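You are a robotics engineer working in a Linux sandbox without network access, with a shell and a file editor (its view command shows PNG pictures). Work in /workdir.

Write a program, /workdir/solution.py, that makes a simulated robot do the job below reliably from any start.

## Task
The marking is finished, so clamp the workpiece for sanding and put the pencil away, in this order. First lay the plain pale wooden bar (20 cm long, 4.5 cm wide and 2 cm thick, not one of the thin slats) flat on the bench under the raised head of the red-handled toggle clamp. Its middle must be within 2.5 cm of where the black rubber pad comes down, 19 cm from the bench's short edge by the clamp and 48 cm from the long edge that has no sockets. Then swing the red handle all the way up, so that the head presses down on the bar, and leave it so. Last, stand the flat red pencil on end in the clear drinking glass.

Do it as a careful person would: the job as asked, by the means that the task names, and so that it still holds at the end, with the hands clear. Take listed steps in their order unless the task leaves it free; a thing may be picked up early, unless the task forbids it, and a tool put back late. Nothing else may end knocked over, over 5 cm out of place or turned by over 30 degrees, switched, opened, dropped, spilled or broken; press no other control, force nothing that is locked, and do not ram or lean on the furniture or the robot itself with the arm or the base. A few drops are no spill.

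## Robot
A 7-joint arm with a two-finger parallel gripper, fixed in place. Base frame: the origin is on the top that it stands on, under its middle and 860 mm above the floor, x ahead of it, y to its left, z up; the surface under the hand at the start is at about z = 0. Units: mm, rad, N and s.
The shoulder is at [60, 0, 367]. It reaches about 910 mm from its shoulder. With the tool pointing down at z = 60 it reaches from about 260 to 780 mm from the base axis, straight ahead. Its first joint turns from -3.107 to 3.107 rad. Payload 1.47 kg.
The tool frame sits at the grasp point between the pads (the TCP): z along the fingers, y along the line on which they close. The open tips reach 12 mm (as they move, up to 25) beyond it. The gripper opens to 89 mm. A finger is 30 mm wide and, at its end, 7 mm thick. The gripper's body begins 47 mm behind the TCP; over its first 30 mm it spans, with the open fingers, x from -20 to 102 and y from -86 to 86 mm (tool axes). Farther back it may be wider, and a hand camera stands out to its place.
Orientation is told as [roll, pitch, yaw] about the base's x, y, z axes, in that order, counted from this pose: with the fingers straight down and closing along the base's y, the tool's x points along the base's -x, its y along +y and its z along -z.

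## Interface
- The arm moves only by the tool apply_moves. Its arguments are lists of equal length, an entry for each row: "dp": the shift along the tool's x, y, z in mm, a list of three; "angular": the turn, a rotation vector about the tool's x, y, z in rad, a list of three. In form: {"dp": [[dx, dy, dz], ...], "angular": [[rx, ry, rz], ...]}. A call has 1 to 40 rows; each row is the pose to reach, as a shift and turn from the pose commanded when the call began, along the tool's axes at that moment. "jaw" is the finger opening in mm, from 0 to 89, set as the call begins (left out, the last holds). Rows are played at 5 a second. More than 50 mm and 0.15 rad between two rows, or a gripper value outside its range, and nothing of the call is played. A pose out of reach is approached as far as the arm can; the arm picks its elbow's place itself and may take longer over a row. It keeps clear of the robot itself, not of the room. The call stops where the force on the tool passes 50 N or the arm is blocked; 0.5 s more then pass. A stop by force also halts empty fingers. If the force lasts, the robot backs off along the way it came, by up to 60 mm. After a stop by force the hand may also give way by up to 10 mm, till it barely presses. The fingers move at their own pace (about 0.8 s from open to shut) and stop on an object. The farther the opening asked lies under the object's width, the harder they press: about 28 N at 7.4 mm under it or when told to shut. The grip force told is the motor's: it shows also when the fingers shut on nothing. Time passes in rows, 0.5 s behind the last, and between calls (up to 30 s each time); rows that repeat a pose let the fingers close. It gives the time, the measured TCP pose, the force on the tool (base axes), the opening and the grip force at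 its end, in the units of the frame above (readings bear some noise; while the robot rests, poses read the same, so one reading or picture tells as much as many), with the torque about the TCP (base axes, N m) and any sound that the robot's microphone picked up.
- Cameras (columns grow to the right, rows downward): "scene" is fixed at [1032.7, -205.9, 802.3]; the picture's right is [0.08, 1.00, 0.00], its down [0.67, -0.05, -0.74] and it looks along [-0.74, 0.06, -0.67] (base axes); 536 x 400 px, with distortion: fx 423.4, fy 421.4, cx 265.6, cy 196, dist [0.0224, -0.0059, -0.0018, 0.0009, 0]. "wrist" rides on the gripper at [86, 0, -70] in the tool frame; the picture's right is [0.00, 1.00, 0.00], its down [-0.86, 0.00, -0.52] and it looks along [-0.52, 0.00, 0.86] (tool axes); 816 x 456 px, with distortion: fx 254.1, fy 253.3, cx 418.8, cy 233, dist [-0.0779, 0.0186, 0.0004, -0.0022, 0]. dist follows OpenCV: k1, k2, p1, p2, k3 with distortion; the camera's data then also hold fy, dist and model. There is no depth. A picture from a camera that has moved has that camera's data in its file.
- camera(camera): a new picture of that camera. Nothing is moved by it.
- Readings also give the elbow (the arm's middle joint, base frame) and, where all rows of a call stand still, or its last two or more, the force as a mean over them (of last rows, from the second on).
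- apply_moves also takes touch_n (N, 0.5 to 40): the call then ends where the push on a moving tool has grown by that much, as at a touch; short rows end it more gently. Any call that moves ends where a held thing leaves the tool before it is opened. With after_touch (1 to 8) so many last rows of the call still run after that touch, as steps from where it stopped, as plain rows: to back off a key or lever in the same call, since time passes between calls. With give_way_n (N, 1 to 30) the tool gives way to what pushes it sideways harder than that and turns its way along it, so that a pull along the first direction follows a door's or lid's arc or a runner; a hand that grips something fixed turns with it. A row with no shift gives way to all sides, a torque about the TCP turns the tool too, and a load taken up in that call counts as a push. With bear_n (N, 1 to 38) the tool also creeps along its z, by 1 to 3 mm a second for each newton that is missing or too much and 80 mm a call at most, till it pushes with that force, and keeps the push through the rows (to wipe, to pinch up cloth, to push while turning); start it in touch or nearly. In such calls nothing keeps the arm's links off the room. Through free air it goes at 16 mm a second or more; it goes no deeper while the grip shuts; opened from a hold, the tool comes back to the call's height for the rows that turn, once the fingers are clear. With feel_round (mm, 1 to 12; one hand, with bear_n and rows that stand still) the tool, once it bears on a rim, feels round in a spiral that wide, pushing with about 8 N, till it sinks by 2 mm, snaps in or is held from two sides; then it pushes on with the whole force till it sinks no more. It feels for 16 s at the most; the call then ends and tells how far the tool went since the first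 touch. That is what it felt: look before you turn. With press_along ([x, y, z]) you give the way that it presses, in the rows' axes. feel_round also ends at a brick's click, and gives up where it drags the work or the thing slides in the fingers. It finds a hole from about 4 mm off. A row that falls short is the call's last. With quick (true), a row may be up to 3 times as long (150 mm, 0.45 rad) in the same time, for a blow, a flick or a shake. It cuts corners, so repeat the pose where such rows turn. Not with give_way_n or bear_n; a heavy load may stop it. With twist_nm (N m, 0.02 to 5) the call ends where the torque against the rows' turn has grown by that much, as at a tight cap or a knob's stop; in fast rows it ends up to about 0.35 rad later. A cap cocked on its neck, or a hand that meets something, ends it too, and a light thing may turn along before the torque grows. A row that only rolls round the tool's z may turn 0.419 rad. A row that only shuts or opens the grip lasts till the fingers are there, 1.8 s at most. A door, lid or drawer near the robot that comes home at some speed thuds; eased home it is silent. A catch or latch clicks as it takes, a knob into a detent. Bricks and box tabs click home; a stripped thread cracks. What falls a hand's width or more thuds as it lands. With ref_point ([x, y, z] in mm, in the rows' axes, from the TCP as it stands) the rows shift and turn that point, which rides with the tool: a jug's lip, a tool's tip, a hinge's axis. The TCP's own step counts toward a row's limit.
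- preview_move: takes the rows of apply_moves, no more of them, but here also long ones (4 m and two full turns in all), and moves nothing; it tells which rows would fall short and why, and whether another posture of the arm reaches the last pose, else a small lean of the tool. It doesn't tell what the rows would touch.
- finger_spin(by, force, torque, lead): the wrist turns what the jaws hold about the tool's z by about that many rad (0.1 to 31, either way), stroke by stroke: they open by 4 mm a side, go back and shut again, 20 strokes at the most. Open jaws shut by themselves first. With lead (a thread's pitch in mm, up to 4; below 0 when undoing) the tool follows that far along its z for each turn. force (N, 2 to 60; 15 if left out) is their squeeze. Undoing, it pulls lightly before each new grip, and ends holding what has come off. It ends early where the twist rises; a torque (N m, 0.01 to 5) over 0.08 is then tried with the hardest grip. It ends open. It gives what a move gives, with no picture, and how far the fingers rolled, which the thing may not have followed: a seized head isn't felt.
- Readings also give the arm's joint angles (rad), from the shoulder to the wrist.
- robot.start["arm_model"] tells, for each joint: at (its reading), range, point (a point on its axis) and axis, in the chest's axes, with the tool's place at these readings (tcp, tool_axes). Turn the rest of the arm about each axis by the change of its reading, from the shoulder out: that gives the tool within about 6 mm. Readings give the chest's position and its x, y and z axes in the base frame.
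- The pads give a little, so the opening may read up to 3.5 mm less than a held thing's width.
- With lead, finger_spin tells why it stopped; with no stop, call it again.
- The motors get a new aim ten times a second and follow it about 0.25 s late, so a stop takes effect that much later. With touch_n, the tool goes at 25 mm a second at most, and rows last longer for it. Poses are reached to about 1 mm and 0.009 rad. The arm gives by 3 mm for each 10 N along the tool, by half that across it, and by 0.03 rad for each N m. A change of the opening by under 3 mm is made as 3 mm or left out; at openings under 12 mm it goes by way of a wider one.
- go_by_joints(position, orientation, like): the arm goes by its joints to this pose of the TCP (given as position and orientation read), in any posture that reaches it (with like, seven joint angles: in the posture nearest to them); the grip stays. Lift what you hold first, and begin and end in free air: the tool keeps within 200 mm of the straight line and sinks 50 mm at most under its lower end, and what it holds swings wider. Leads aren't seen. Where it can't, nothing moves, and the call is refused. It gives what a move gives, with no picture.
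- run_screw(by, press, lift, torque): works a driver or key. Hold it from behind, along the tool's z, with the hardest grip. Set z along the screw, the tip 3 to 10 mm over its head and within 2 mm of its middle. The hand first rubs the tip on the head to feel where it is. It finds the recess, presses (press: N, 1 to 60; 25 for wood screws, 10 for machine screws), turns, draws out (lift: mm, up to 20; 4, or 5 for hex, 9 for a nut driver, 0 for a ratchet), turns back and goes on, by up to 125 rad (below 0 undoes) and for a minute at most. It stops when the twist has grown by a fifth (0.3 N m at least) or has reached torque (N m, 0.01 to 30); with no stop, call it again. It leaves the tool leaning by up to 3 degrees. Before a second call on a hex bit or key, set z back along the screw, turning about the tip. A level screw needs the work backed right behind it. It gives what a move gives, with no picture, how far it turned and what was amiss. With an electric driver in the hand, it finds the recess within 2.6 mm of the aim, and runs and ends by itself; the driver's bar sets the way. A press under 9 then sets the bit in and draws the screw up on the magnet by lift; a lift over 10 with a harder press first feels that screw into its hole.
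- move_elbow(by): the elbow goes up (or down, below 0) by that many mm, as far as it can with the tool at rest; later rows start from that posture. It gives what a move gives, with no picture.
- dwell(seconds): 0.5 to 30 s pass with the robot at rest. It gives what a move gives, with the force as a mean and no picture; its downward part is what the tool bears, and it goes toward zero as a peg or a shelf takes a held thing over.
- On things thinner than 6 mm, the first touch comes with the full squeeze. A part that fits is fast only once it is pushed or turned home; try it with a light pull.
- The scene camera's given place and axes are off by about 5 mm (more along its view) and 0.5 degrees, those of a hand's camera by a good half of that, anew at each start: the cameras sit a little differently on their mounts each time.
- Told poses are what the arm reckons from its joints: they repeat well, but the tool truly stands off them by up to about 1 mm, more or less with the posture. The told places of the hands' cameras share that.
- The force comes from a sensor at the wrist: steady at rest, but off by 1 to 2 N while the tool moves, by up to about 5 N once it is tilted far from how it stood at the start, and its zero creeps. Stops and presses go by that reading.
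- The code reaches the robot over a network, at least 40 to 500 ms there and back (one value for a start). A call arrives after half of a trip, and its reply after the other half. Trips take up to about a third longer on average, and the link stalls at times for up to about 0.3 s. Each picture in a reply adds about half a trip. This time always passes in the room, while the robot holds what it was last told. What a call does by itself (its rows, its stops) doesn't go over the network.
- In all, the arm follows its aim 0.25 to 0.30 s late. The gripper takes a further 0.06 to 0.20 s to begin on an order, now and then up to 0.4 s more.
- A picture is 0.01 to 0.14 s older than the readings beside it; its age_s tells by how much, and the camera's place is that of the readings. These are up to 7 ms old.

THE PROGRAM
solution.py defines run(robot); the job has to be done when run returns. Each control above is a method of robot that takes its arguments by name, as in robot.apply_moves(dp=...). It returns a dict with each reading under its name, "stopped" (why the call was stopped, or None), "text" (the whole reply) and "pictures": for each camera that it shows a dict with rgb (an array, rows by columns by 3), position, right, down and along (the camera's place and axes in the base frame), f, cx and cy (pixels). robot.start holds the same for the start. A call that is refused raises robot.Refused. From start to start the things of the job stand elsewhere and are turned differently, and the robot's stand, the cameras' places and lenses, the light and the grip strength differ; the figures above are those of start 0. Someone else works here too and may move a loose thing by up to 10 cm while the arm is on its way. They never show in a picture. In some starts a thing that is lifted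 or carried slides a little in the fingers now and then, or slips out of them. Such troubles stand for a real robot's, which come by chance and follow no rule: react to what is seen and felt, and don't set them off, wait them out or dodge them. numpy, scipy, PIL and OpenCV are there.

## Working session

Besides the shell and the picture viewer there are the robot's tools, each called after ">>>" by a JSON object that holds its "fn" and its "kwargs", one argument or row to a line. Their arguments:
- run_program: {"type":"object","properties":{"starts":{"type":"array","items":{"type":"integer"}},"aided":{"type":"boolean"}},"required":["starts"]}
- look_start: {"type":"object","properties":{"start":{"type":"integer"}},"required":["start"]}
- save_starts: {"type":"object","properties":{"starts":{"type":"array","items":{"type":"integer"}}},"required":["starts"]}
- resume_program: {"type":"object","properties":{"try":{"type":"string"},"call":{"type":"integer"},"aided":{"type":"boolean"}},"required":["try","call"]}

Start 0 reads:
t: 0.0
position: [423.0, -187.2, 359.2]
orientation: [0.0, 0.0, 0.002]
contact_force: [0.0, 0.0, 0.0]
torque: [0.0, 0.0, 0.0]
gripper_width: 88.8
grasp_force: 0.1
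joint angles: [-0.997, -0.253, 0.475, 2.182, 0.124, 1.189, 2.559]
elbow: [65.2, 37.0, 662.0]
chest position: [0.1, 0.1, 366.9]
chest axes: [[1.0, 0.0004, 0.0], [-0.0004, 1.0, 0.0], [0.0, 0.0, 1.0]]
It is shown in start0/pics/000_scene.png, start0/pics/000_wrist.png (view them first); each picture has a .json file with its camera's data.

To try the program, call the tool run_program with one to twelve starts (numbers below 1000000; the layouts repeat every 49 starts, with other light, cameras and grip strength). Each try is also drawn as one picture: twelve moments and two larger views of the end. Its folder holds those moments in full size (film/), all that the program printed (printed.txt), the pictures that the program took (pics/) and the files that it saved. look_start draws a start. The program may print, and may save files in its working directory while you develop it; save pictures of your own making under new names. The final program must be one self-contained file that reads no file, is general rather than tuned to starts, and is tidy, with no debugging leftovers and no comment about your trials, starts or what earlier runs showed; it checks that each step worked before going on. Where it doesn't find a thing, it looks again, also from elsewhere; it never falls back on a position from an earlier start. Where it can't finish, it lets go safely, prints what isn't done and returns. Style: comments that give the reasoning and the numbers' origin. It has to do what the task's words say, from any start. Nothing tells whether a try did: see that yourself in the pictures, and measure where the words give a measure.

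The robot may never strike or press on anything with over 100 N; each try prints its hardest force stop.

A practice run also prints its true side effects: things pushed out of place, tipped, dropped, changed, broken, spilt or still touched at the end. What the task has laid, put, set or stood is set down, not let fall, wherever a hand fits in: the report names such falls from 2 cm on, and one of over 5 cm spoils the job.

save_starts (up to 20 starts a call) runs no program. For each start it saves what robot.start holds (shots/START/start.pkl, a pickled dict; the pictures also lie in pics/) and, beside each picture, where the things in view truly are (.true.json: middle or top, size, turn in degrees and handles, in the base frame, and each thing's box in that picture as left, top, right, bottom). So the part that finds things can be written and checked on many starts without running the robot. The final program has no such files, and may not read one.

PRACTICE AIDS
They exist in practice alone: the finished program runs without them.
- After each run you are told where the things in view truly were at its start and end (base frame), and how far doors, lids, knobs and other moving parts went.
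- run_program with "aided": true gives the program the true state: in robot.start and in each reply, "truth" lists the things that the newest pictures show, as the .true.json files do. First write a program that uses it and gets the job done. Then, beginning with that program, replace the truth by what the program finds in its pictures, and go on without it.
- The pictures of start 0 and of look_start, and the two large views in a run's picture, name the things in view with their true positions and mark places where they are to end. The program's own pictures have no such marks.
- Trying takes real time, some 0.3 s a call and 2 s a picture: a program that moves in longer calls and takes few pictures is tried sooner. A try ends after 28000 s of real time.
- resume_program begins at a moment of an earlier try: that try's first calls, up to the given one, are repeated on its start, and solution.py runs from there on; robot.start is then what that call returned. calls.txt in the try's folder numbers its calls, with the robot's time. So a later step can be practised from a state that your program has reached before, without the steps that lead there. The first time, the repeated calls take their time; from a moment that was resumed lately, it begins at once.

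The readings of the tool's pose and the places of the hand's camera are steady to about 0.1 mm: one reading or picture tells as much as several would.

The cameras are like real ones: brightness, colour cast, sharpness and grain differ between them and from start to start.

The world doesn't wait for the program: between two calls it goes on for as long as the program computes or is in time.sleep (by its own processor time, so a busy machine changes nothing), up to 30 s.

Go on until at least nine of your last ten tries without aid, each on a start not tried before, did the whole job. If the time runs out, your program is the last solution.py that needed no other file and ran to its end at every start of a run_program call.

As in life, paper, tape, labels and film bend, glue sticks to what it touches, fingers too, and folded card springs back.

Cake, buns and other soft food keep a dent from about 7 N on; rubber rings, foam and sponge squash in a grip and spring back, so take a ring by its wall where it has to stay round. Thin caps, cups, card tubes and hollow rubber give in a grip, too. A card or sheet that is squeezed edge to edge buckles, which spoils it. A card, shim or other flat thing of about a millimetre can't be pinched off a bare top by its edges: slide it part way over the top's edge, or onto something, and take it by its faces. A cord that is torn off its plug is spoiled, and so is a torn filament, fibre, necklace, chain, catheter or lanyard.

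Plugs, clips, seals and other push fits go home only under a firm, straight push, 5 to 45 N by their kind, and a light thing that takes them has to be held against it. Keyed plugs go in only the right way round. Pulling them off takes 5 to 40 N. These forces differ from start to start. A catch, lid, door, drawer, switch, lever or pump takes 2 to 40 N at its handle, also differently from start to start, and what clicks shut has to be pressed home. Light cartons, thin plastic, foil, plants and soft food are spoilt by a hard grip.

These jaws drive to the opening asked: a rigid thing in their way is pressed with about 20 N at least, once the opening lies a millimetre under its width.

```bash
cd /workdir; ls -laR . | head -50; cat start0/pics/*.json; nproc; python3 -c "import cv2,scipy,numpy;print(cv2.__version__,scipy.__version__,numpy.__version__)"
```

```text
.:
total 16
drwxr-xr-x  4 agent agent 4096 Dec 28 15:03 .
drwxr-xr-x 22 root  root  4096 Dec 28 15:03 ..
drwxr-xr-x  2 agent agent 4096 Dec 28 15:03 pics
drwxr-xr-x  3 agent agent 4096 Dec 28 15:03 start0

./pics:
total 8
drwxr-xr-x 2 agent agent 4096 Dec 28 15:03 .
drwxr-xr-x 4 agent agent 4096 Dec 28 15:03 ..

./start0:
total 12
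drwxr-xr-x 3 agent agent 4096 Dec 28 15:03 .
drwxr-xr-x 4 agent agent 4096 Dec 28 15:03 ..
drwxr-xr-x 2 agent agent 4096 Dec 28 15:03 pics

./start0/pics:
total 856
drwxr-xr-x 2 agent agent   4096 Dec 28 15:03 .
drwxr-xr-x 3 agent agent   4096 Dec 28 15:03 ..
-rw-r--r-- 1 agent agent    272 Jan  1  1970 000_scene.json
-rw-r--r-- 1 agent agent 327642 Jan  1  1970 000_scene.png
-rw-r--r-- 1 agent agent    269 Jan  1  1970 000_wrist.json
-rw-r--r-- 1 agent agent 532150 Jan  1  1970 000_wrist.png
{"position": [1032.7, -205.9, 802.3], "right": [0.0769, 0.997, 0.0], "down": [0.671, -0.0518, -0.7397], "along": [-0.7375, 0.0569, -0.673], "f": 423.4, "cx": 265.6, "cy": 196.0, "fy": 421.4, "dist": [0.0224, -0.0059, -0.0018, 0.0009, 0], "model": "radial", "age_s": 0.076}{"position": [337.5, -187.6, 429.4], "right": [-0.0005, 1.0, 0.0008], "down": [0.8561, 0.0, 0.5168], "along": [0.5168, 0.0009, -0.8561], "f": 254.1, "cx": 418.8, "cy": 233.0, "fy": 253.3, "dist": [-0.0779, 0.0186, 0.0004, -0.0022, 0], "model": "radial", "age_s": 0.043}2
4.12.0 1.16.1 2.3.5
```

View /workdir/start0/pics/000_scene.png

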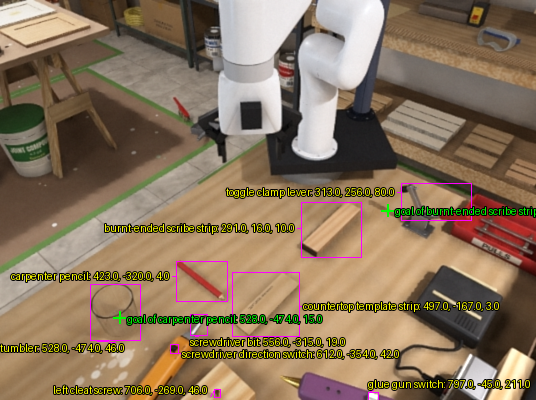

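View /workdir/start0/pics/000_wrist.png

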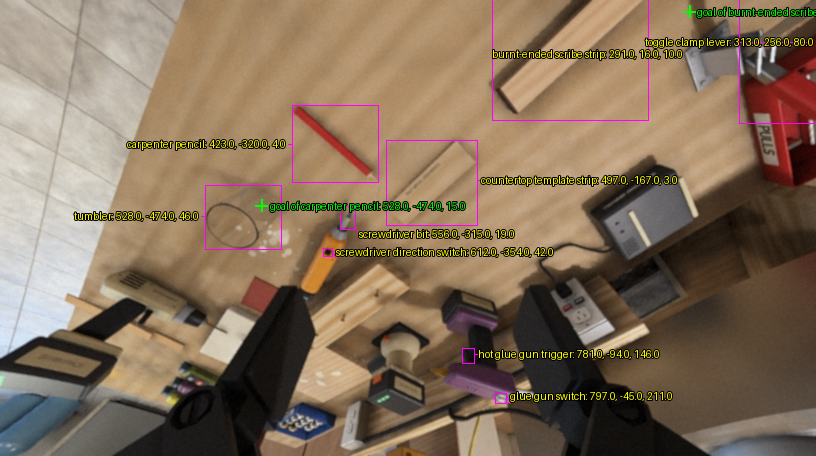

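>>> {"fn": "save_starts", "kwargs": {
  "starts": [0,1,2,3,4,5,6,7,8,9,10,11,12,13,14,15,16,17,18,19]
}}

```text
shots/0: start.pkl, pics/000_scene.true.json, pics/000_wrist.true.json
shots/1: start.pkl, pics/000_scene.true.json, pics/000_wrist.true.json
shots/2: start.pkl, pics/000_scene.true.json, pics/000_wrist.true.json
shots/3: start.pkl, pics/000_scene.true.json, pics/000_wrist.true.json
shots/4: start.pkl, pics/000_scene.true.json, pics/000_wrist.true.json
shots/5: start.pkl, pics/000_scene.true.json, pics/000_wrist.true.json
shots/6: start.pkl, pics/000_scene.true.json, pics/000_wrist.true.json
shots/7: start.pkl, pics/000_scene.true.json, pics/000_wrist.true.json
shots/8: start.pkl, pics/000_scene.true.json, pics/000_wrist.true.json
shots/9: start.pkl, pics/000_scene.true.json, pics/000_wrist.true.json
shots/10: start.pkl, pics/000_scene.true.json, pics/000_wrist.true.json
shots/11: start.pkl, pics/000_scene.true.json, pics/000_wrist.true.json
shots/12: start.pkl, pics/000_scene.true.json, pics/000_wrist.true.json
shots/13: start.pkl, pics/000_scene.true.json, pics/000_wrist.true.json
shots/14: start.pkl, pics/000_scene.true.json, pics/000_wrist.true.json
shots/15: start.pkl, pics/000_scene.true.json, pics/000_wrist.true.json
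shots/16: start.pkl, pics/000_scene.true.json, pics/000_wrist.true.json
shots/17: start.pkl, pics/000_scene.true.json, pics/000_wrist.true.json
shots/18: start.pkl, pics/000_scene.true.json, pics/000_wrist.true.json
shots/19: start.pkl, pics/000_scene.true.json, pics/000_wrist.true.json
```

```bash
cd /workdir; ls -R shots/0; cat shots/0/pics/*.true.json; python3 -c "
import pickle
d=pickle.load(open('shots/0/start.pkl','rb'))
for k,v in d.items():
    if k!='pictures': print(k,v)
for k,v in d['pictures'].items():
    print(k,{a:(b if a!='rgb' else b.shape) for a,b in v.items()})
"
```

```text
shots/0:
pics
start.pkl

shots/0/pics:
000_scene.json
000_scene.png
000_scene.true.json
000_wrist.json
000_wrist.png
000_wrist.true.json
{"time_s": 0.0, "things": [{"name": "burnt-ended scribe strip", "centre": [291.0, 16.0, 10.0], "size": [200.0, 45.0, 19.0], "yaw": -45.0, "tilt": 0, "foot_top_z": [0.0, 19.0], "box": [301, 202, 361, 257]}, {"name": "fitter's bench top", "top": [750.0, -382.0, 0.0], "size": [1860.0, 840.0], "yaw": -45.0}, {"name": "toggle clamp lever", "centre": [313.0, 256.0, 80.0], "handles": [[352.0, 295.0, 94.0]], "moves": "turns", "axis": [0.71, -0.71, 0.0], "pivot": [297.0, 241.0, 42.0], "now": -0.0, "shut_open": [0.0, 55.0], "box": [401, 183, 471, 220]}, {"name": "carpenter pencil", "centre": [423.0, -320.0, 4.0], "size": [145.0, 14.0, 7.0], "yaw": 45.0, "tilt": 0, "foot_top_z": [0.0, 7.0], "box": [176, 261, 227, 301]}, {"name": "tumbler", "centre": [528.0, -474.0, 46.0], "size": [80.0, 78.0, 92.0], "yaw": 125.0, "tilt": 0, "foot_top_z": [0.0, 92.0], "box": [90, 284, 140, 340]}, {"name": "countertop template strip", "centre": [497.0, -167.0, 3.0], "size": [170.0, 50.0, 5.0], "yaw": -45.0, "tilt": 0, "foot_top_z": [0.0, 5.0], "box": [232, 272, 299, 336]}, {"name":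 "screwdriver bit", "centre": [556.0, -315.0, 19.0], "moves": "turns", "axis": [-0.84, 0.54, 0.0], "pivot": [569.0, -324.0, 19.0], "now": 0.0, "shut_open": [0.0, 360.0], "box": [190, 314, 207, 335]}, {"name": "screwdriver direction switch", "centre": [612.0, -354.0, 42.0], "handles": [[612.0, -354.0, 45.0]], "moves": "slides", "axis": [0.84, -0.54, 0.0], "now": 8.0, "shut_open": [0.0, 16.0], "box": [170, 344, 178, 353]}, {"name": "glue gun switch", "centre": [797.0, -45.0, 211.0], "handles": [[797.0, -46.0, 215.0]], "moves": "slides", "axis": [0.91, -0.42, 0.0], "now": 0.0, "shut_open": [0.0, 12.0], "box": [368, 392, 378, 402]}, {"name": "hot glue gun trigger", "centre": [781.0, -94.0, 146.0], "handles": [[778.0, -101.0, 138.0]], "moves": "turns", "axis": [0.91, -0.42, 0.0], "pivot": [783.0, -90.0, 165.0], "now": -0.0, "shut_open": [0.0, 18.0]}, {"name": "left cleat screw", "centre": [706.0, -269.0, 46.0], "moves": "slides", "axis": [0.0, 0.0, -1.0], "now": 0.0, "shut_open": [0.0, 17.0], "box": [214, 389, 220, 397]}]}{"time_s": 0.0, "things": [{"name": "burnt-ended scribe strip", "centre": [291.0, 16.0, 10.0], "size": [200.0, 45.0, 19.0], "yaw": -45.0, "tilt": 0, "foot_top_z": [0.0, 19.0], "box": [492, -7, 648, 120]}, {"name": "fitter's bench top", "top": [750.0, -382.0, 0.0], "size": [1860.0, 840.0], "yaw": -45.0}, {"name": "toggle clamp lever", "centre": [313.0, 256.0, 80.0], "handles": [[352.0, 295.0, 94.0]], "moves": "turns", "axis": [0.71, -0.71, 0.0], "pivot": [297.0, 241.0, 42.0], "now": -0.0, "shut_open": [0.0, 55.0], "box": [739, -24, 876, 123]}, {"name": "carpenter pencil", "centre": [423.0, -320.0, 4.0], "size": [145.0, 14.0, 7.0], "yaw": 45.0, "tilt": 0, "foot_top_z": [0.0, 7.0], "box": [292, 105, 378, 182]}, {"name": "tumbler", "centre": [528.0, -474.0, 46.0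], "size": [80.0, 78.0, 92.0], "yaw": 125.0, "tilt": 0, "foot_top_z": [0.0, 92.0], "box": [205, 185, 281, 249]}, {"name": "countertop template strip", "centre": [497.0, -167.0, 3.0], "size": [170.0, 50.0, 5.0], "yaw": -45.0, "tilt": 0, "foot_top_z": [0.0, 5.0], "box": [386, 140, 477, 225]}, {"name": "screwdriver bit", "centre": [556.0, -315.0, 19.0], "moves": "turns", "axis": [-0.84, 0.54, 0.0], "pivot": [569.0, -324.0, 19.0], "now": 0.0, "shut_open": [0.0, 360.0], "box": [340, 206, 355, 229]}, {"name": "screwdriver direction switch", "centre": [612.0, -354.0, 42.0], "handles": [[612.0, -354.0, 45.0]], "moves": "slides", "axis": [0.84, -0.54, 0.0], "now": 8.0, "shut_open": [0.0, 16.0], "box": [323, 248, 332, 256]}, {"name": "glue gun switch", "centre": [797.0, -45.0, 211.0], "handles": [[797.0, -46.0, 215.0]], "moves": "slides", "axis": [0.91, -0.42, 0.0], "now": 0.0, "shut_open": [0.0, 12.0], "box": [495, 393, 506, 403]}, {"name": "hot glue gun trigger", "centre": [781.0, -94.0, 146.0], "handles": [[778.0, -101.0, 138.0]], "moves": "turns", "axis": [0.91, -0.42, 0.0], "pivot": [783.0, -90.0, 165.0], "now": -0.0, "shut_open": [0.0, 18.0], "box": [462, 348, 474, 363]}, {"name": "left cleat screw", "centre": [706.0, -269.0, 46.0], "moves": "slides", "axis": [0.0, 0.0, -1.0], "now": 0.0, "shut_open": [0.0, 17.0]}]}stopped None
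text t: 0.0
position: [423.0, -187.2, 359.2]
orientation: [0.0, 0.0, 0.002]
contact_force: [0.0, 0.0, 0.0]
torque: [0.0, 0.0, 0.0]
gripper_width: 88.8
grasp_force: 0.1
joint angles: [-0.997, -0.253, 0.475, 2.182, 0.124, 1.189, 2.559]
elbow: [65.2, 37.0, 662.0]
chest position: [0.1, 0.1, 366.9]
chest axes: [[1.0, 0.0004, 0.0], [-0.0004, 1.0, 0.0], [0.0, 0.0, 1.0]]
t 0.0
position [423.0, -187.2, 359.2]
orientation [0.0, 0.0, 0.002]
contact_force [0.0, 0.0, 0.0]
torque [0.0, 0.0, 0.0]
gripper_width 88.8
grasp_force 0.1
joint angles [-0.997, -0.253, 0.475, 2.182, 0.124, 1.189, 2.559]
elbow [65.2, 37.0, 662.0]
chest position [0.1, 0.1, 366.9]
chest axes [[1.0, 0.0004, 0.0], [-0.0004, 1.0, 0.0], [0.0, 0.0, 1.0]]
arm_model {'at': [-0.99746, -0.25325, 0.4749, 2.18219, 0.12392, 1.18839, 2.5583], 'range': [[-3.05433, 3.05433], [-2.02458, 2.05949], [-3.05433, 3.05433], [-0.05236, 3.15905], [-3.05433, 3.05433], [-1.65806, 3.10669], [-3.05433, 3.05433]], 'point': [[60.0, 0.0, 0.0], [60.0, 0.0, 0.0], [20.2, 61.7, 283.7], [64.9, 36.7, 295.4], [359.6, -145.7, 238.9], [359.6, -145.7, 238.9], [423.0, -187.5, 141.9]], 'axis': [[0.0, 0.0, 1.0], [0.8401, 0.5424, 0.0], [-0.1359, 0.2104, 0.9681], [0.507, 0.8543, -0.1146], [0.775, -0.51, -0.3732], [0.5497, 0.8354, 0.0001], [0.0, 0.0001, -1.0]], 'slides': [False, False, False, False, False, False, False], 'tcp': [423.0, -187.5, -7.9], 'tool_axes': [[-1.0, -0.0013, 0.0], [-0.0013, 1.0, 0.0001], [0.0, 0.0001, -1.0]]}
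scene {'position': array([1032.7, -205.9,  802.3]), 'right': array([0.0769, 0.997 , 0.    ]), 'down': array([ 0.671 , -0.0518, -0.7397]), 'along': array([-0.7375,  0.0569, -0.673 ]), 'f': 423.4, 'cx': 265.6, 'cy': 196.0, 'fy': 421.4, 'dist': array([ 0.0224, -0.0059, -0.0018,  0.0009,  0.    ]), 'model': 'radial', 'age_s': 0.076, 'rgb': (400, 536, 3)}
wrist {'position': array([ 337.5, -187.6,  429.4]), 'right': array([-5.e-04,  1.e+00,  8.e-04]), 'down': array([0.8561, 0.    , 0.5168]), 'along': array([ 0.5168,  0.0009, -0.8561]), 'f': 254.1, 'cx': 418.8, 'cy': 233.0, 'fy': 253.3, 'dist': array([-0.0779,  0.0186,  0.0004, -0.0022,  0.    ]), 'model': 'radial', 'age_s': 0.043, 'rgb': (456, 816, 3)}
```

>>> {"fn": "save_starts", "kwargs": {
  "starts": [20,21,22,23,24,25,26,27,28,29,30,31,32,33,34,35]
}}

```text
shots/20: start.pkl, pics/000_scene.true.json, pics/000_wrist.true.json
shots/21: start.pkl, pics/000_scene.true.json, pics/000_wrist.true.json
shots/22: start.pkl, pics/000_scene.true.json, pics/000_wrist.true.json
shots/23: start.pkl, pics/000_scene.true.json, pics/000_wrist.true.json
shots/24: start.pkl, pics/000_scene.true.json, pics/000_wrist.true.json
shots/25: start.pkl, pics/000_scene.true.json, pics/000_wrist.true.json
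shots/26: start.pkl, pics/000_scene.true.json, pics/000_wrist.true.json
shots/27: start.pkl, pics/000_scene.true.json, pics/000_wrist.true.json
shots/28: start.pkl, pics/000_scene.true.json, pics/000_wrist.true.json
shots/29: start.pkl, pics/000_scene.true.json, pics/000_wrist.true.json
shots/30: start.pkl, pics/000_scene.true.json, pics/000_wrist.true.json
shots/31: start.pkl, pics/000_scene.true.json, pics/000_wrist.true.json
shots/32: start.pkl, pics/000_scene.true.json, pics/000_wrist.true.json
shots/33: start.pkl, pics/000_scene.true.json, pics/000_wrist.true.json
shots/34: start.pkl, pics/000_scene.true.json, pics/000_wrist.true.json
shots/35: start.pkl, pics/000_scene.true.json, pics/000_wrist.true.json
```

```bash
cd /workdir; mkdir -p dev; cat > dev/tab.py <<'E'
import json,pickle,glob,numpy as np,os
for s in sorted(int(x) for x in os.listdir('shots')):
    T={}
    for c in ('scene','wrist'):
        for t in json.load(open(f'shots/{s}/pics/000_{c}.true.json'))['things']: T[t['name']]=t
    d=pickle.load(open(f'shots/{s}/start.pkl','rb'))
    g=lambda n,*k:[T[n].get(x) for x in k] if n in T else None
    print(s,'tcp',d['position'],d['orientation'],'cam',d['pictures']['scene']['position'],d['pictures']['scene']['f'],d['pictures']['wrist']['f'])
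    print('   bar',g('burnt-ended scribe strip','centre','yaw','size'),'pen',g('carpenter pencil','centre','yaw','size'),'gl',g('tumbler','centre','size'))
    print('   cl',g('toggle clamp lever','pivot','handles','axis','now','shut_open'),'bench',g("fitter's bench top",'top','yaw'),'tmpl',g('countertop template strip','centre','yaw'))
    print('   ',[n for n in T if n not in ('burnt-ended scribe strip','carpenter pencil','tumbler','toggle clamp lever',"fitter's bench top",'countertop template strip')])
E
python3 dev/tab.py
```

```text
0 tcp [423.0, -187.2, 359.2] [0.0, 0.0, 0.002] cam [1032.7 -205.9  802.3] 423.4 254.1
   bar [[291.0, 16.0, 10.0], -45.0, [200.0, 45.0, 19.0]] pen [[423.0, -320.0, 4.0], 45.0, [145.0, 14.0, 7.0]] gl [[528.0, -474.0, 46.0], [80.0, 78.0, 92.0]]
   cl [[297.0, 241.0, 42.0], [[352.0, 295.0, 94.0]], [0.71, -0.71, 0.0], -0.0, [0.0, 55.0]] bench [[750.0, -382.0, 0.0], -45.0] tmpl [[497.0, -167.0, 3.0], -45.0]
    ['screwdriver bit', 'screwdriver direction switch', 'glue gun switch', 'hot glue gun trigger', 'left cleat screw']
1 tcp [389.4, 365.6, 355.0] [0.0, 0.0, 0.0] cam [ 503.6 -578.4  639.6] 503.3 254.1
   bar [[472.0, 184.0, 10.0], -135.0, [200.0, 45.0, 19.0]] pen [[508.0, 525.0, 4.0], -60.0, [145.0, 14.0, 7.0]] gl [[320.0, 277.0, 46.0], [80.0, 78.0, 92.0]]
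   cl [[735.0, 198.0, 42.0], [[790.0, 143.0, 94.0]], [-0.71, -0.71, 0.0], -0.0, [0.0, 55.0]] bench None tmpl [[392.0, 173.0, 3.0], -135.0]
    []
2 tcp [387.8, -252.2, 400.5] [0.0, 0.0, -0.002] cam [ 434.5 -899.3  795.9] 461.4 254.1
   bar [[313.0, -370.0, 10.0], 180.0, [200.0, 45.0, 19.0]] pen [[630.0, 25.0, 4.0], -138.0, [145.0, 14.0, 7.0]] gl [[238.0, -104.0, 46.0], [80.0, 78.0, 92.0]]
   cl [[760.0, -380.0, 42.0], [[760.0, -458.0, 94.0]], [-1.0, 0.0, 0.0], -0.0, [0.0, 55.0]] bench [[0.0, -260.0, 0.0], 180.0] tmpl [[330.0, -269.0, 3.0], 180.0]
    ['glue gun switch', 'hot glue gun', 'screwdriver bit']
3 tcp [409.8, -218.1, 404.1] [0.0, 0.0, 0.0] cam [699.  325.4 935.5] 394.6 254.1
   bar [[347.0, 169.0, 10.0], 135.0, [200.0, 45.0, 19.0]] pen [[506.0, -9.0, 4.0], -112.0, [145.0, 14.0, 7.0]] gl [[62.0, 326.0, 46.0], [80.0, 78.0, 92.0]]
   cl [[198.0, -382.0, 42.0], [[143.0, -437.0, 94.0]], [-0.71, 0.71, 0.0], -0.0, [0.0, 55.0]] bench [[-255.0, 240.0, 0.0], 135.0] tmpl None
    []
4 tcp [438.5, -38.9, 367.0] [0.0, 0.0, -0.002] cam [-200.9 -769.1  815.4] 466.3 254.1
   bar [[238.0, -402.0, 10.0], 180.0, [200.0, 45.0, 19.0]] pen [[442.0, -45.0, 4.0], -59.0, [145.0, 14.0, 7.0]] gl [[57.0, -357.0, 46.0], [80.0, 78.0, 92.0]]
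   cl [[510.0, -430.0, 42.0], [[510.0, -508.0, 94.0]], [-1.0, 0.0, 0.0], -0.0, [0.0, 55.0]] bench None tmpl None
    []
5 tcp [413.6, 6.6, 356.4] [-0.002, -0.003, 0.002] cam [1071.  -166.   807.1] 398.2 254.1
   bar [[421.0, 72.0, 10.0], -45.0, [200.0, 45.0, 19.0]] pen [[401.0, -293.0, 4.0], 120.0, [145.0, 14.0, 7.0]] gl [[534.0, -491.0, 46.0], [80.0, 78.0, 92.0]]
   cl [[332.0, 276.0, 42.0], [[387.0, 331.0, 94.0]], [0.71, -0.71, 0.0], -0.0, [0.0, 55.0]] bench [[785.0, -346.0, 0.0], -45.0] tmpl [[516.0, -225.0, 3.0], -45.0]
    ['glue gun switch']
6 tcp [443.1, 298.2, 307.6] [0.0, 0.0, 0.0] cam [ 863.9 -472.1 1226.7] 544.7 254.1
   bar [[457.0, 258.0, 10.0], -135.0, [200.0, 45.0, 19.0]] pen [[440.0, 426.0, 4.0], -29.0, [145.0, 14.0, 7.0]] gl [[215.0, 184.0, 46.0], [80.0, 78.0, 92.0]]
   cl [[806.0, 269.0, 42.0], [[861.0, 214.0, 94.0]], [-0.71, -0.71, 0.0], -0.0, [0.0, 55.0]] bench [[184.0, -184.0, 0.0], -135.0] tmpl [[408.0, 59.0, 3.0], -135.0]
    []
7 tcp [263.0, 450.2, 389.9] [0.0, 0.001, -0.002] cam [-351.   521.   747.9] 532.7 254.1
   bar [[361.0, 345.0, 10.0], -90.0, [200.0, 45.0, 19.0]] pen [[121.0, 452.0, 4.0], 72.0, [145.0, 14.0, 7.0]] gl [[142.0, 275.0, 46.0], [80.0, 78.0, 92.0]]
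   cl [[380.0, 560.0, 42.0], [[457.0, 560.0, 94.0]], [0.0, -1.0, 0.0], -0.0, [0.0, 55.0]] bench [[260.0, -200.0, 0.0], -90.0] tmpl None
    []
8 tcp [305.2, -375.5, 361.6] [0.0, 0.0, 0.0] cam [888.4 186.9 706.6] 351.4 254.1
   bar [[416.0, 149.0, 10.0], 135.0, [200.0, 45.0, 19.0]] pen [[330.0, 71.0, 4.0], -55.0, [145.0, 14.0, 7.0]] gl [[86.0, 499.0, 46.0], [80.0, 78.0, 92.0]]
   cl [[198.0, -240.0, 42.0], [[143.0, -295.0, 94.0]], [-0.71, 0.71, 0.0], -0.0, [0.0, 55.0]] bench [[-255.0, 382.0, 0.0], 135.0] tmpl None
    ['short drawer pull', 'pull tray']
9 tcp [422.0, -143.4, 332.9] [0.0, 0.0, 0.0] cam [ 758.  -258.   746.2] 434.2 254.1
   bar [[346.0, 96.0, 10.0], 135.0, [200.0, 45.0, 19.0]] pen [[402.0, 207.0, 4.0], -115.0, [145.0, 14.0, 7.0]] gl [[180.0, 453.0, 46.0], [80.0, 78.0, 92.0]]
   cl [[198.0, -240.0, 42.0], [[143.0, -295.0, 94.0]], [-0.71, 0.71, 0.0], -0.0, [0.0, 55.0]] bench [[-255.0, 382.0, 0.0], 135.0] tmpl None
    []
10 tcp [461.2, -37.2, 304.7] [0.0, 0.0, 0.003] cam [1091.4 -676.  1011.5] 544.7 254.1
   bar [[348.0, -10.0, 10.0], -45.0, [200.0, 45.0, 19.0]] pen [[245.0, -245.0, 4.0], 153.0, [145.0, 14.0, 7.0]] gl [[532.0, -420.0, 46.0], [80.0, 78.0, 92.0]]
   cl [[297.0, 241.0, 42.0], [[352.0, 295.0, 94.0]], [0.71, -0.71, 0.0], -0.0, [0.0, 55.0]] bench [[750.0, -382.0, 0.0], -45.0] tmpl [[576.0, -88.0, 3.0], -45.0]
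    ['glue gun switch', 'hot glue gun trigger', 'hot glue gun', 'charger cord', 'outlet test button', 'outlet reset button', 'charger plug', 'battery charger', 'screwdriver bit', 'left cleat screw']
11 tcp [477.9, -0.5, 313.1] [0.0, 0.0, -0.002] cam [ 804.7 -689.8  742.5] 406.6 254.1
   bar [[375.0, -92.0, 10.0], 180.0, [200.0, 45.0, 19.0]] pen [[667.0, -51.0, 4.0], -114.0, [145.0, 14.0, 7.0]] gl [[452.0, 50.0, 46.0], [80.0, 78.0, 92.0]]
   cl [[560.0, -380.0, 42.0], [[560.0, -458.0, 94.0]], [-1.0, 0.0, 0.0], -0.0, [0.0, 55.0]] bench None tmpl [[301.0, -155.0, 3.0], 180.0]
    []
12 tcp [380.0, 67.6, 395.0] [0.0, 0.0, 0.0] cam [841.  151.9 780.7] 465.7 254.1
   bar [[441.0, -214.0, 10.0], -45.0, [200.0, 45.0, 19.0]] pen [[366.0, -234.0, 4.0], 128.0, [145.0, 14.0, 7.0]] gl [[265.0, -329.0, 46.0], [80.0, 78.0, 92.0]]
   cl [[297.0, 240.0, 42.0], [[352.0, 295.0, 94.0]], [0.71, -0.71, 0.0], -0.0, [0.0, 55.0]] bench [[750.0, -382.0, 0.0], -45.0] tmpl None
    ['battery charger']
13 tcp [20.8, -447.2, 343.3] [-0.002, 0.0, 0.0] cam [606.2   6.3 922.3] 397.2 254.1
   bar [[310.0, -377.0, 10.0], 135.0, [200.0, 45.0, 19.0]] pen [[505.0, -342.0, 4.0], -132.0, [145.0, 14.0, 7.0]] gl [[351.0, -150.0, 46.0], [80.0, 78.0, 92.0]]
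   cl [[198.0, -735.0, 42.0], [[143.0, -790.0, 94.0]], [-0.71, 0.71, 0.0], -0.0, [0.0, 55.0]] bench [[-255.0, -113.0, 0.0], 135.0] tmpl [[135.0, -354.0, 3.0], 135.0]
    ['hot glue gun trigger', 'hot glue gun', 'charger cord', 'outlet reset button', 'charger plug', 'screwdriver bit', 'battery charger', 'battery pack']
14 tcp [351.6, 142.7, 306.9] [0.0, 0.0, -0.002] cam [ 799.1 -503.   621.9] 437.1 254.1
   bar [[445.0, -111.0, 10.0], -90.0, [200.0, 45.0, 19.0]] pen [[196.0, -294.0, 4.0], 66.0, [145.0, 14.0, 7.0]] gl [[10.0, -439.0, 46.0], [80.0, 78.0, 92.0]]
   cl [[380.0, 10.0, 42.0], [[457.0, 10.0, 94.0]], [0.0, -1.0, 0.0], -0.0, [0.0, 55.0]] bench None tmpl None
    ['short drawer pull', 'pull tray']
15 tcp [278.4, 300.0, 359.5] [0.002, 0.0, -0.002] cam [ 366.1 -488.2  867.1] 420.0 254.1
   bar [[656.0, 426.0, 10.0], -135.0, [200.0, 45.0, 19.0]] pen [[492.0, 408.0, 4.0], -92.0, [145.0, 14.0, 7.0]] gl [[235.0, 249.0, 46.0], [80.0, 78.0, 92.0]]
   cl [[806.0, 198.0, 42.0], [[861.0, 143.0, 94.0]], [-0.71, -0.71, 0.0], -0.0, [0.0, 55.0]] bench [[184.0, -255.0, 0.0], -135.0] tmpl [[479.0, 190.0, 3.0], -135.0]
    []
16 tcp [459.6, -56.2, 334.1] [0.0, 0.0, 0.0] cam [ 186.9 -732.2  833.9] 544.7 254.1
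   bar [[580.0, -159.0, 10.0], 180.0, [200.0, 45.0, 19.0]] pen [[254.0, 57.0, 4.0], 8.0, [145.0, 14.0, 7.0]] gl [[351.0, -68.0, 46.0], [80.0, 78.0, 92.0]]
   cl [[660.0, -380.0, 42.0], [[660.0, -458.0, 94.0]], [-1.0, 0.0, 0.0], -0.0, [0.0, 55.0]] bench None tmpl [[230.0, -244.0, 3.0], 180.0]
    []
17 tcp [365.1, 139.9, 320.2] [-0.001, 0.002, 0.002] cam [348.5 744.2 930.1] 404.3 254.1
   bar [[513.0, 402.0, 10.0], -135.0, [200.0, 45.0, 19.0]] pen [[413.0, 229.0, 4.0], -2.0, [145.0, 14.0, 7.0]] gl [[256.0, 334.0, 46.0], [80.0, 78.0, 92.0]]
   cl [[806.0, 198.0, 42.0], [[861.0, 143.0, 94.0]], [-0.71, -0.71, 0.0], -0.0, [0.0, 55.0]] bench [[184.0, -255.0, 0.0], -135.0] tmpl [[378.0, 18.0, 3.0], -135.0]
    ['screwdriver bit', 'screwdriver direction switch']
18 tcp [348.1, 296.5, 309.5] [0.0, 0.0, 0.0] cam [ 735.3 -435.1  734.7] 408.3 254.1
   bar [[328.0, 116.0, 10.0], -45.0, [200.0, 45.0, 19.0]] pen [[222.0, -225.0, 4.0], 171.0, [145.0, 14.0, 7.0]] gl [[434.0, -269.0, 46.0], [80.0, 78.0, 92.0]]
   cl [[297.0, 241.0, 42.0], [[352.0, 295.0, 94.0]], [0.71, -0.71, 0.0], -0.0, [0.0, 55.0]] bench None tmpl None
    ['short drawer pull', 'pull tray', 'battery charger']
19 tcp [-32.6, -508.6, 310.1] [0.0, 0.0, 0.0] cam [467.  153.1 833.1] 435.3 254.1
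   bar [[289.0, -337.0, 10.0], 135.0, [200.0, 45.0, 19.0]] pen [[440.0, -319.0, 4.0], -19.0, [145.0, 14.0, 7.0]] gl [[328.0, -214.0, 46.0], [80.0, 78.0, 92.0]]
   cl [[198.0, -735.0, 42.0], [[143.0, -790.0, 94.0]], [-0.71, 0.71, 0.0], -0.0, [0.0, 55.0]] bench None tmpl [[138.0, -357.0, 3.0], 135.0]
    ['glue gun switch', 'hot glue gun trigger', 'hot glue gun', 'outlet test button', 'outlet reset button', 'charger cord', 'charger plug', 'battery charger', 'battery pack', 'screwdriver bit']
20 tcp [431.4, 274.6, 342.3] [0.0, 0.0, 0.002] cam [ 690.7 -544.5  893.1] 343.7 254.1
   bar [[246.0, 38.0, 10.0], -45.0, [200.0, 45.0, 19.0]] pen [[354.0, -356.0, 4.0], 25.0, [145.0, 14.0, 7.0]] gl [[490.0, -443.0, 46.0], [80.0, 78.0, 92.0]]
   cl [[297.0, 241.0, 42.0], [[352.0, 295.0, 94.0]], [0.71, -0.71, 0.0], -0.0, [0.0, 55.0]] bench None tmpl None
    ['battery charger', 'short drawer pull', 'pull tray', 'outlet test button', 'charger cord', 'outlet reset button', 'charger plug']
21 tcp [452.6, -97.3, 360.0] [-0.002, 0.0, 0.002] cam [ 731.1  789.4 1153.6] 544.7 254.1
   bar [[420.0, 54.0, 10.0], -135.0, [200.0, 45.0, 19.0]] pen [[487.0, 337.0, 4.0], -167.0, [145.0, 14.0, 7.0]] gl [[303.0, 206.0, 46.0], [80.0, 78.0, 92.0]]
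   cl [[735.0, 127.0, 42.0], [[790.0, 73.0, 94.0]], [-0.71, -0.71, 0.0], -0.0, [0.0, 55.0]] bench [[113.0, -325.0, 0.0], -135.0] tmpl [[401.0, 111.0, 3.0], -135.0]
    ['glue gun switch', 'hot glue gun trigger', 'hot glue gun', 'outlet test button', 'outlet reset button', 'charger cord', 'charger plug', 'battery pack', 'battery charger', 'screwdriver bit']
22 tcp [409.7, -89.9, 407.0] [0.0, 0.0, 0.001] cam [795.2 328.7 886.5] 412.0 254.1
   bar [[342.0, 29.0, 10.0], -45.0, [200.0, 45.0, 19.0]] pen [[404.0, 116.0, 4.0], 67.0, [145.0, 14.0, 7.0]] gl [[577.0, -424.0, 46.0], [80.0, 78.0, 92.0]]
   cl [[332.0, 276.0, 42.0], [[387.0, 331.0, 94.0]], [0.71, -0.71, 0.0], -0.0, [0.0, 55.0]] bench [[785.0, -346.0, 0.0], -45.0] tmpl [[570.0, -95.0, 3.0], -45.0]
    []
23 tcp [452.0, -100.2, 327.8] [0.001, 0.0, 0.0] cam [ 184.5 -722.2  731.8] 400.1 254.1
   bar [[222.0, -114.0, 10.0], -45.0, [200.0, 45.0, 19.0]] pen [[281.0, -48.0, 4.0], -22.0, [145.0, 14.0, 7.0]] gl [[375.0, -376.0, 46.0], [80.0, 78.0, 92.0]]
   cl [[297.0, 241.0, 42.0], [[352.0, 295.0, 94.0]], [0.71, -0.71, 0.0], -0.0, [0.0, 55.0]] bench [[750.0, -382.0, 0.0], -45.0] tmpl [[387.0, -167.0, 3.0], -45.0]
    ['glue gun switch', 'hot glue gun trigger', 'screwdriver bit', 'hot glue gun', 'screwdriver direction switch', 'left cleat screw', 'charger cord', 'outlet test button', 'outlet reset button', 'charger plug']
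24 tcp [316.5, 284.8, 322.3] [0.0, 0.0, 0.002] cam [837.7 129.9 841.4] 444.3 254.1
   bar [[401.0, 155.0, 10.0], -45.0, [200.0, 45.0, 19.0]] pen [[263.0, -83.0, 4.0], 136.0, [145.0, 14.0, 7.0]] gl [[341.0, -370.0, 46.0], [80.0, 78.0, 92.0]]
   cl [[332.0, 276.0, 42.0], [[387.0, 331.0, 94.0]], [0.71, -0.71, 0.0], -0.0, [0.0, 55.0]] bench None tmpl None
    ['short drawer pull', 'pull tray', 'battery charger']
25 tcp [336.7, -368.4, 344.2] [0.0, 0.0, -0.002] cam [-365.2 -955.7  896. ] 522.8 254.1
   bar [[330.0, -678.0, 10.0], 135.0, [200.0, 45.0, 19.0]] pen [[444.0, -485.0, 4.0], -82.0, [145.0, 14.0, 7.0]] gl [[18.0, -193.0, 46.0], [80.0, 78.0, 92.0]]
   cl [[127.0, -735.0, 42.0], [[73.0, -790.0, 94.0]], [-0.71, 0.71, 0.0], -0.0, [0.0, 55.0]] bench [[-325.0, -113.0, 0.0], 135.0] tmpl [[120.0, -410.0, 3.0], 135.0]
    []
26 tcp [364.5, -285.3, 389.1] [0.0, 0.0, 0.0] cam [1087.5 -338.9 1200.8] 531.3 254.1
   bar [[293.0, -93.0, 10.0], -45.0, [200.0, 45.0, 19.0]] pen [[187.0, -343.0, 4.0], -106.0, [145.0, 14.0, 7.0]] gl [[555.0, -428.0, 46.0], [80.0, 78.0, 92.0]]
   cl [[297.0, 240.0, 42.0], [[352.0, 295.0, 94.0]], [0.71, -0.71, 0.0], -0.0, [0.0, 55.0]] bench [[750.0, -382.0, 0.0], -45.0] tmpl [[507.0, -158.0, 3.0], -45.0]
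    ['screwdriver bit', 'screwdriver direction switch']
27 tcp [399.0, 355.6, 372.9] [0.002, -0.002, 0.002] cam [843.1 262.1 867.2] 441.5 254.1
   bar [[470.0, -65.0, 10.0], -45.0, [200.0, 45.0, 19.0]] pen [[29.0, -278.0, 4.0], 49.0, [145.0, 14.0, 7.0]] gl [[294.0, -544.0, 46.0], [80.0, 78.0, 92.0]]
   cl [[262.0, 205.0, 42.0], [[316.0, 260.0, 94.0]], [0.71, -0.71, 0.0], -0.0, [0.0, 55.0]] bench [[714.0, -417.0, 0.0], -45.0] tmpl None
    ['short drawer pull', 'pull tray', 'battery charger']
28 tcp [362.5, 147.4, 394.0] [0.0, 0.0, 0.0] cam [735.2 447.8 792.6] 425.5 254.1
   bar [[324.0, 110.0, 10.0], -45.0, [200.0, 45.0, 19.0]] pen [[273.0, -168.0, 4.0], 145.0, [145.0, 14.0, 7.0]] gl [[497.0, -407.0, 46.0], [80.0, 78.0, 92.0]]
   cl [[262.0, 276.0, 42.0], [[316.0, 331.0, 94.0]], [0.71, -0.71, 0.0], -0.0, [0.0, 55.0]] bench [[714.0, -346.0, 0.0], -45.0] tmpl None
    ['battery charger']
29 tcp [-203.1, -365.3, 343.3] [0.0, 0.0, 0.0] cam [-714.2 -471.   775.8] 437.9 254.1
   bar [[101.0, -551.0, 10.0], 135.0, [200.0, 45.0, 19.0]] pen [[471.0, -460.0, 4.0], 66.0, [145.0, 14.0, 7.0]] gl [[7.0, -204.0, 46.0], [80.0, 78.0, 92.0]]
   cl [[127.0, -735.0, 42.0], [[73.0, -790.0, 94.0]], [-0.71, 0.71, 0.0], -0.0, [0.0, 55.0]] bench [[-325.0, -113.0, 0.0], 135.0] tmpl None
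    ['glue gun switch', 'hot glue gun trigger', 'hot glue gun', 'left cleat screw', 'battery pack', 'screwdriver direction switch', 'screwdriver bit', 'outlet reset button', 'outlet test button', 'middle cleat screw', 'charger plug']
30 tcp [445.8, 33.1, 313.5] [0.0, 0.002, 0.0] cam [ 962.4  114.9 1071.8] 544.7 254.1
   bar [[370.0, 94.0, 10.0], 135.0, [200.0, 45.0, 19.0]] pen [[284.0, 264.0, 4.0], -160.0, [145.0, 14.0, 7.0]] gl [[93.0, 469.0, 46.0], [80.0, 78.0, 92.0]]
   cl [[198.0, -311.0, 42.0], [[143.0, -366.0, 94.0]], [-0.71, 0.71, 0.0], -0.0, [0.0, 55.0]] bench [[-255.0, 311.0, 0.0], 135.0] tmpl None
    []
31 tcp [460.0, -53.5, 372.4] [-0.002, 0.0, 0.0] cam [1050.   215.8  713.3] 405.7 254.1
   bar [[378.0, -80.0, 10.0], -45.0, [200.0, 45.0, 19.0]] pen [[205.0, -123.0, 4.0], 2.0, [145.0, 14.0, 7.0]] gl [[508.0, -495.0, 46.0], [80.0, 78.0, 92.0]]
   cl [[332.0, 276.0, 42.0], [[387.0, 331.0, 94.0]], [0.71, -0.71, 0.0], -0.0, [0.0, 55.0]] bench [[785.0, -346.0, 0.0], -45.0] tmpl [[393.0, -271.0, 3.0], -45.0]
    ['glue gun switch', 'hot glue gun trigger', 'screwdriver bit', 'hot glue gun']
32 tcp [298.7, 369.2, 329.5] [0.0, 0.0, 0.0] cam [536.2 642.2 903.4] 468.0 254.1
   bar [[316.0, 227.0, 10.0], -135.0, [200.0, 45.0, 19.0]] pen [[223.0, 357.0, 4.0], 3.0, [145.0, 14.0, 7.0]] gl [[116.0, 287.0, 46.0], [80.0, 78.0, 92.0]]
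   cl [[665.0, 127.0, 42.0], [[719.0, 73.0, 94.0]], [-0.71, -0.71, 0.0], -0.0, [0.0, 55.0]] bench [[42.0, -325.0, 0.0], -135.0] tmpl [[281.0, 62.0, 3.0], -135.0]
    []
33 tcp [451.5, 171.2, 331.4] [0.002, 0.0, 0.0] cam [392.  953.3 742.8] 409.1 254.1
   bar [[646.0, 318.0, 10.0], -135.0, [200.0, 45.0, 19.0]] pen [[543.0, 444.0, 4.0], 16.0, [145.0, 14.0, 7.0]] gl [[197.0, 250.0, 46.0], [80.0, 78.0, 92.0]]
   cl [[806.0, 198.0, 42.0], [[861.0, 143.0, 94.0]], [-0.71, -0.71, 0.0], -0.0, [0.0, 55.0]] bench [[184.0, -255.0, 0.0], -135.0] tmpl [[371.0, 81.0, 3.0], -135.0]
    ['screwdriver bit']
34 tcp [476.6, -38.8, 377.7] [0.0, 0.0, 0.0] cam [695.  378.2 831.6] 419.1 254.1
   bar [[404.0, 57.0, 10.0], 135.0, [200.0, 45.0, 19.0]] pen [[322.0, 226.0, 4.0], -164.0, [145.0, 14.0, 7.0]] gl [[81.0, 482.0, 46.0], [80.0, 78.0, 92.0]]
   cl [[198.0, -240.0, 42.0], [[143.0, -295.0, 94.0]], [-0.71, 0.71, 0.0], -0.0, [0.0, 55.0]] bench [[-255.0, 382.0, 0.0], 135.0] tmpl None
    []
35 tcp [373.7, 273.0, 370.7] [0.002, 0.003, -0.002] cam [ 955.8 -200.4  894.9] 539.6 254.1
   bar [[367.0, 192.0, 10.0], -135.0, [200.0, 45.0, 19.0]] pen [[455.0, 478.0, 4.0], 23.0, [145.0, 14.0, 7.0]] gl [[221.0, 85.0, 46.0], [80.0, 78.0, 92.0]]
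   cl [[806.0, 269.0, 42.0], [[861.0, 214.0, 94.0]], [-0.71, -0.71, 0.0], -0.0, [0.0, 55.0]] bench [[184.0, -184.0, 0.0], -135.0] tmpl None
    []
```

```bash
cd /workdir; cat > dev/sheet.py <<'E'
import sys,cv2,numpy as np
def sheet(files,cols,out,scale=1,labels=None):
    ims=[cv2.imread(f) if isinstance(f,str) else f for f in files]
    ims=[cv2.resize(i,None,fx=scale,fy=scale,interpolation=cv2.INTER_AREA if scale<1 else cv2.INTER_CUBIC) for i in ims]
    h=max(i.shape[0] for i in ims);w=max(i.shape[1] for i in ims)
    rows=(len(ims)+cols-1)//cols
    S=np.zeros((rows*h,cols*w,3),np.uint8)
    for k,i in enumerate(ims):
        i=i.copy()
        if labels: cv2.putText(i,str(labels[k]),(4,18),0,0.6,(0,255,255),2)
        S[k//cols*h:k//cols*h+i.shape[0],k%cols*w:k%cols*w+i.shape[1]]=i
    cv2.imwrite(out,S)
E
cd dev; python3 -c "
from sheet import *
for a in (0,12,24):
    r=range(a,a+12)
    sheet([f'../shots/{s}/pics/000_scene.png' for s in r],3,f'sc{a}.png',1,list(r))
    sheet([f'../shots/{s}/pics/000_wrist.png' for s in r],3,f'wr{a}.png',0.75,list(r))
"
```

```text
(no output)
```

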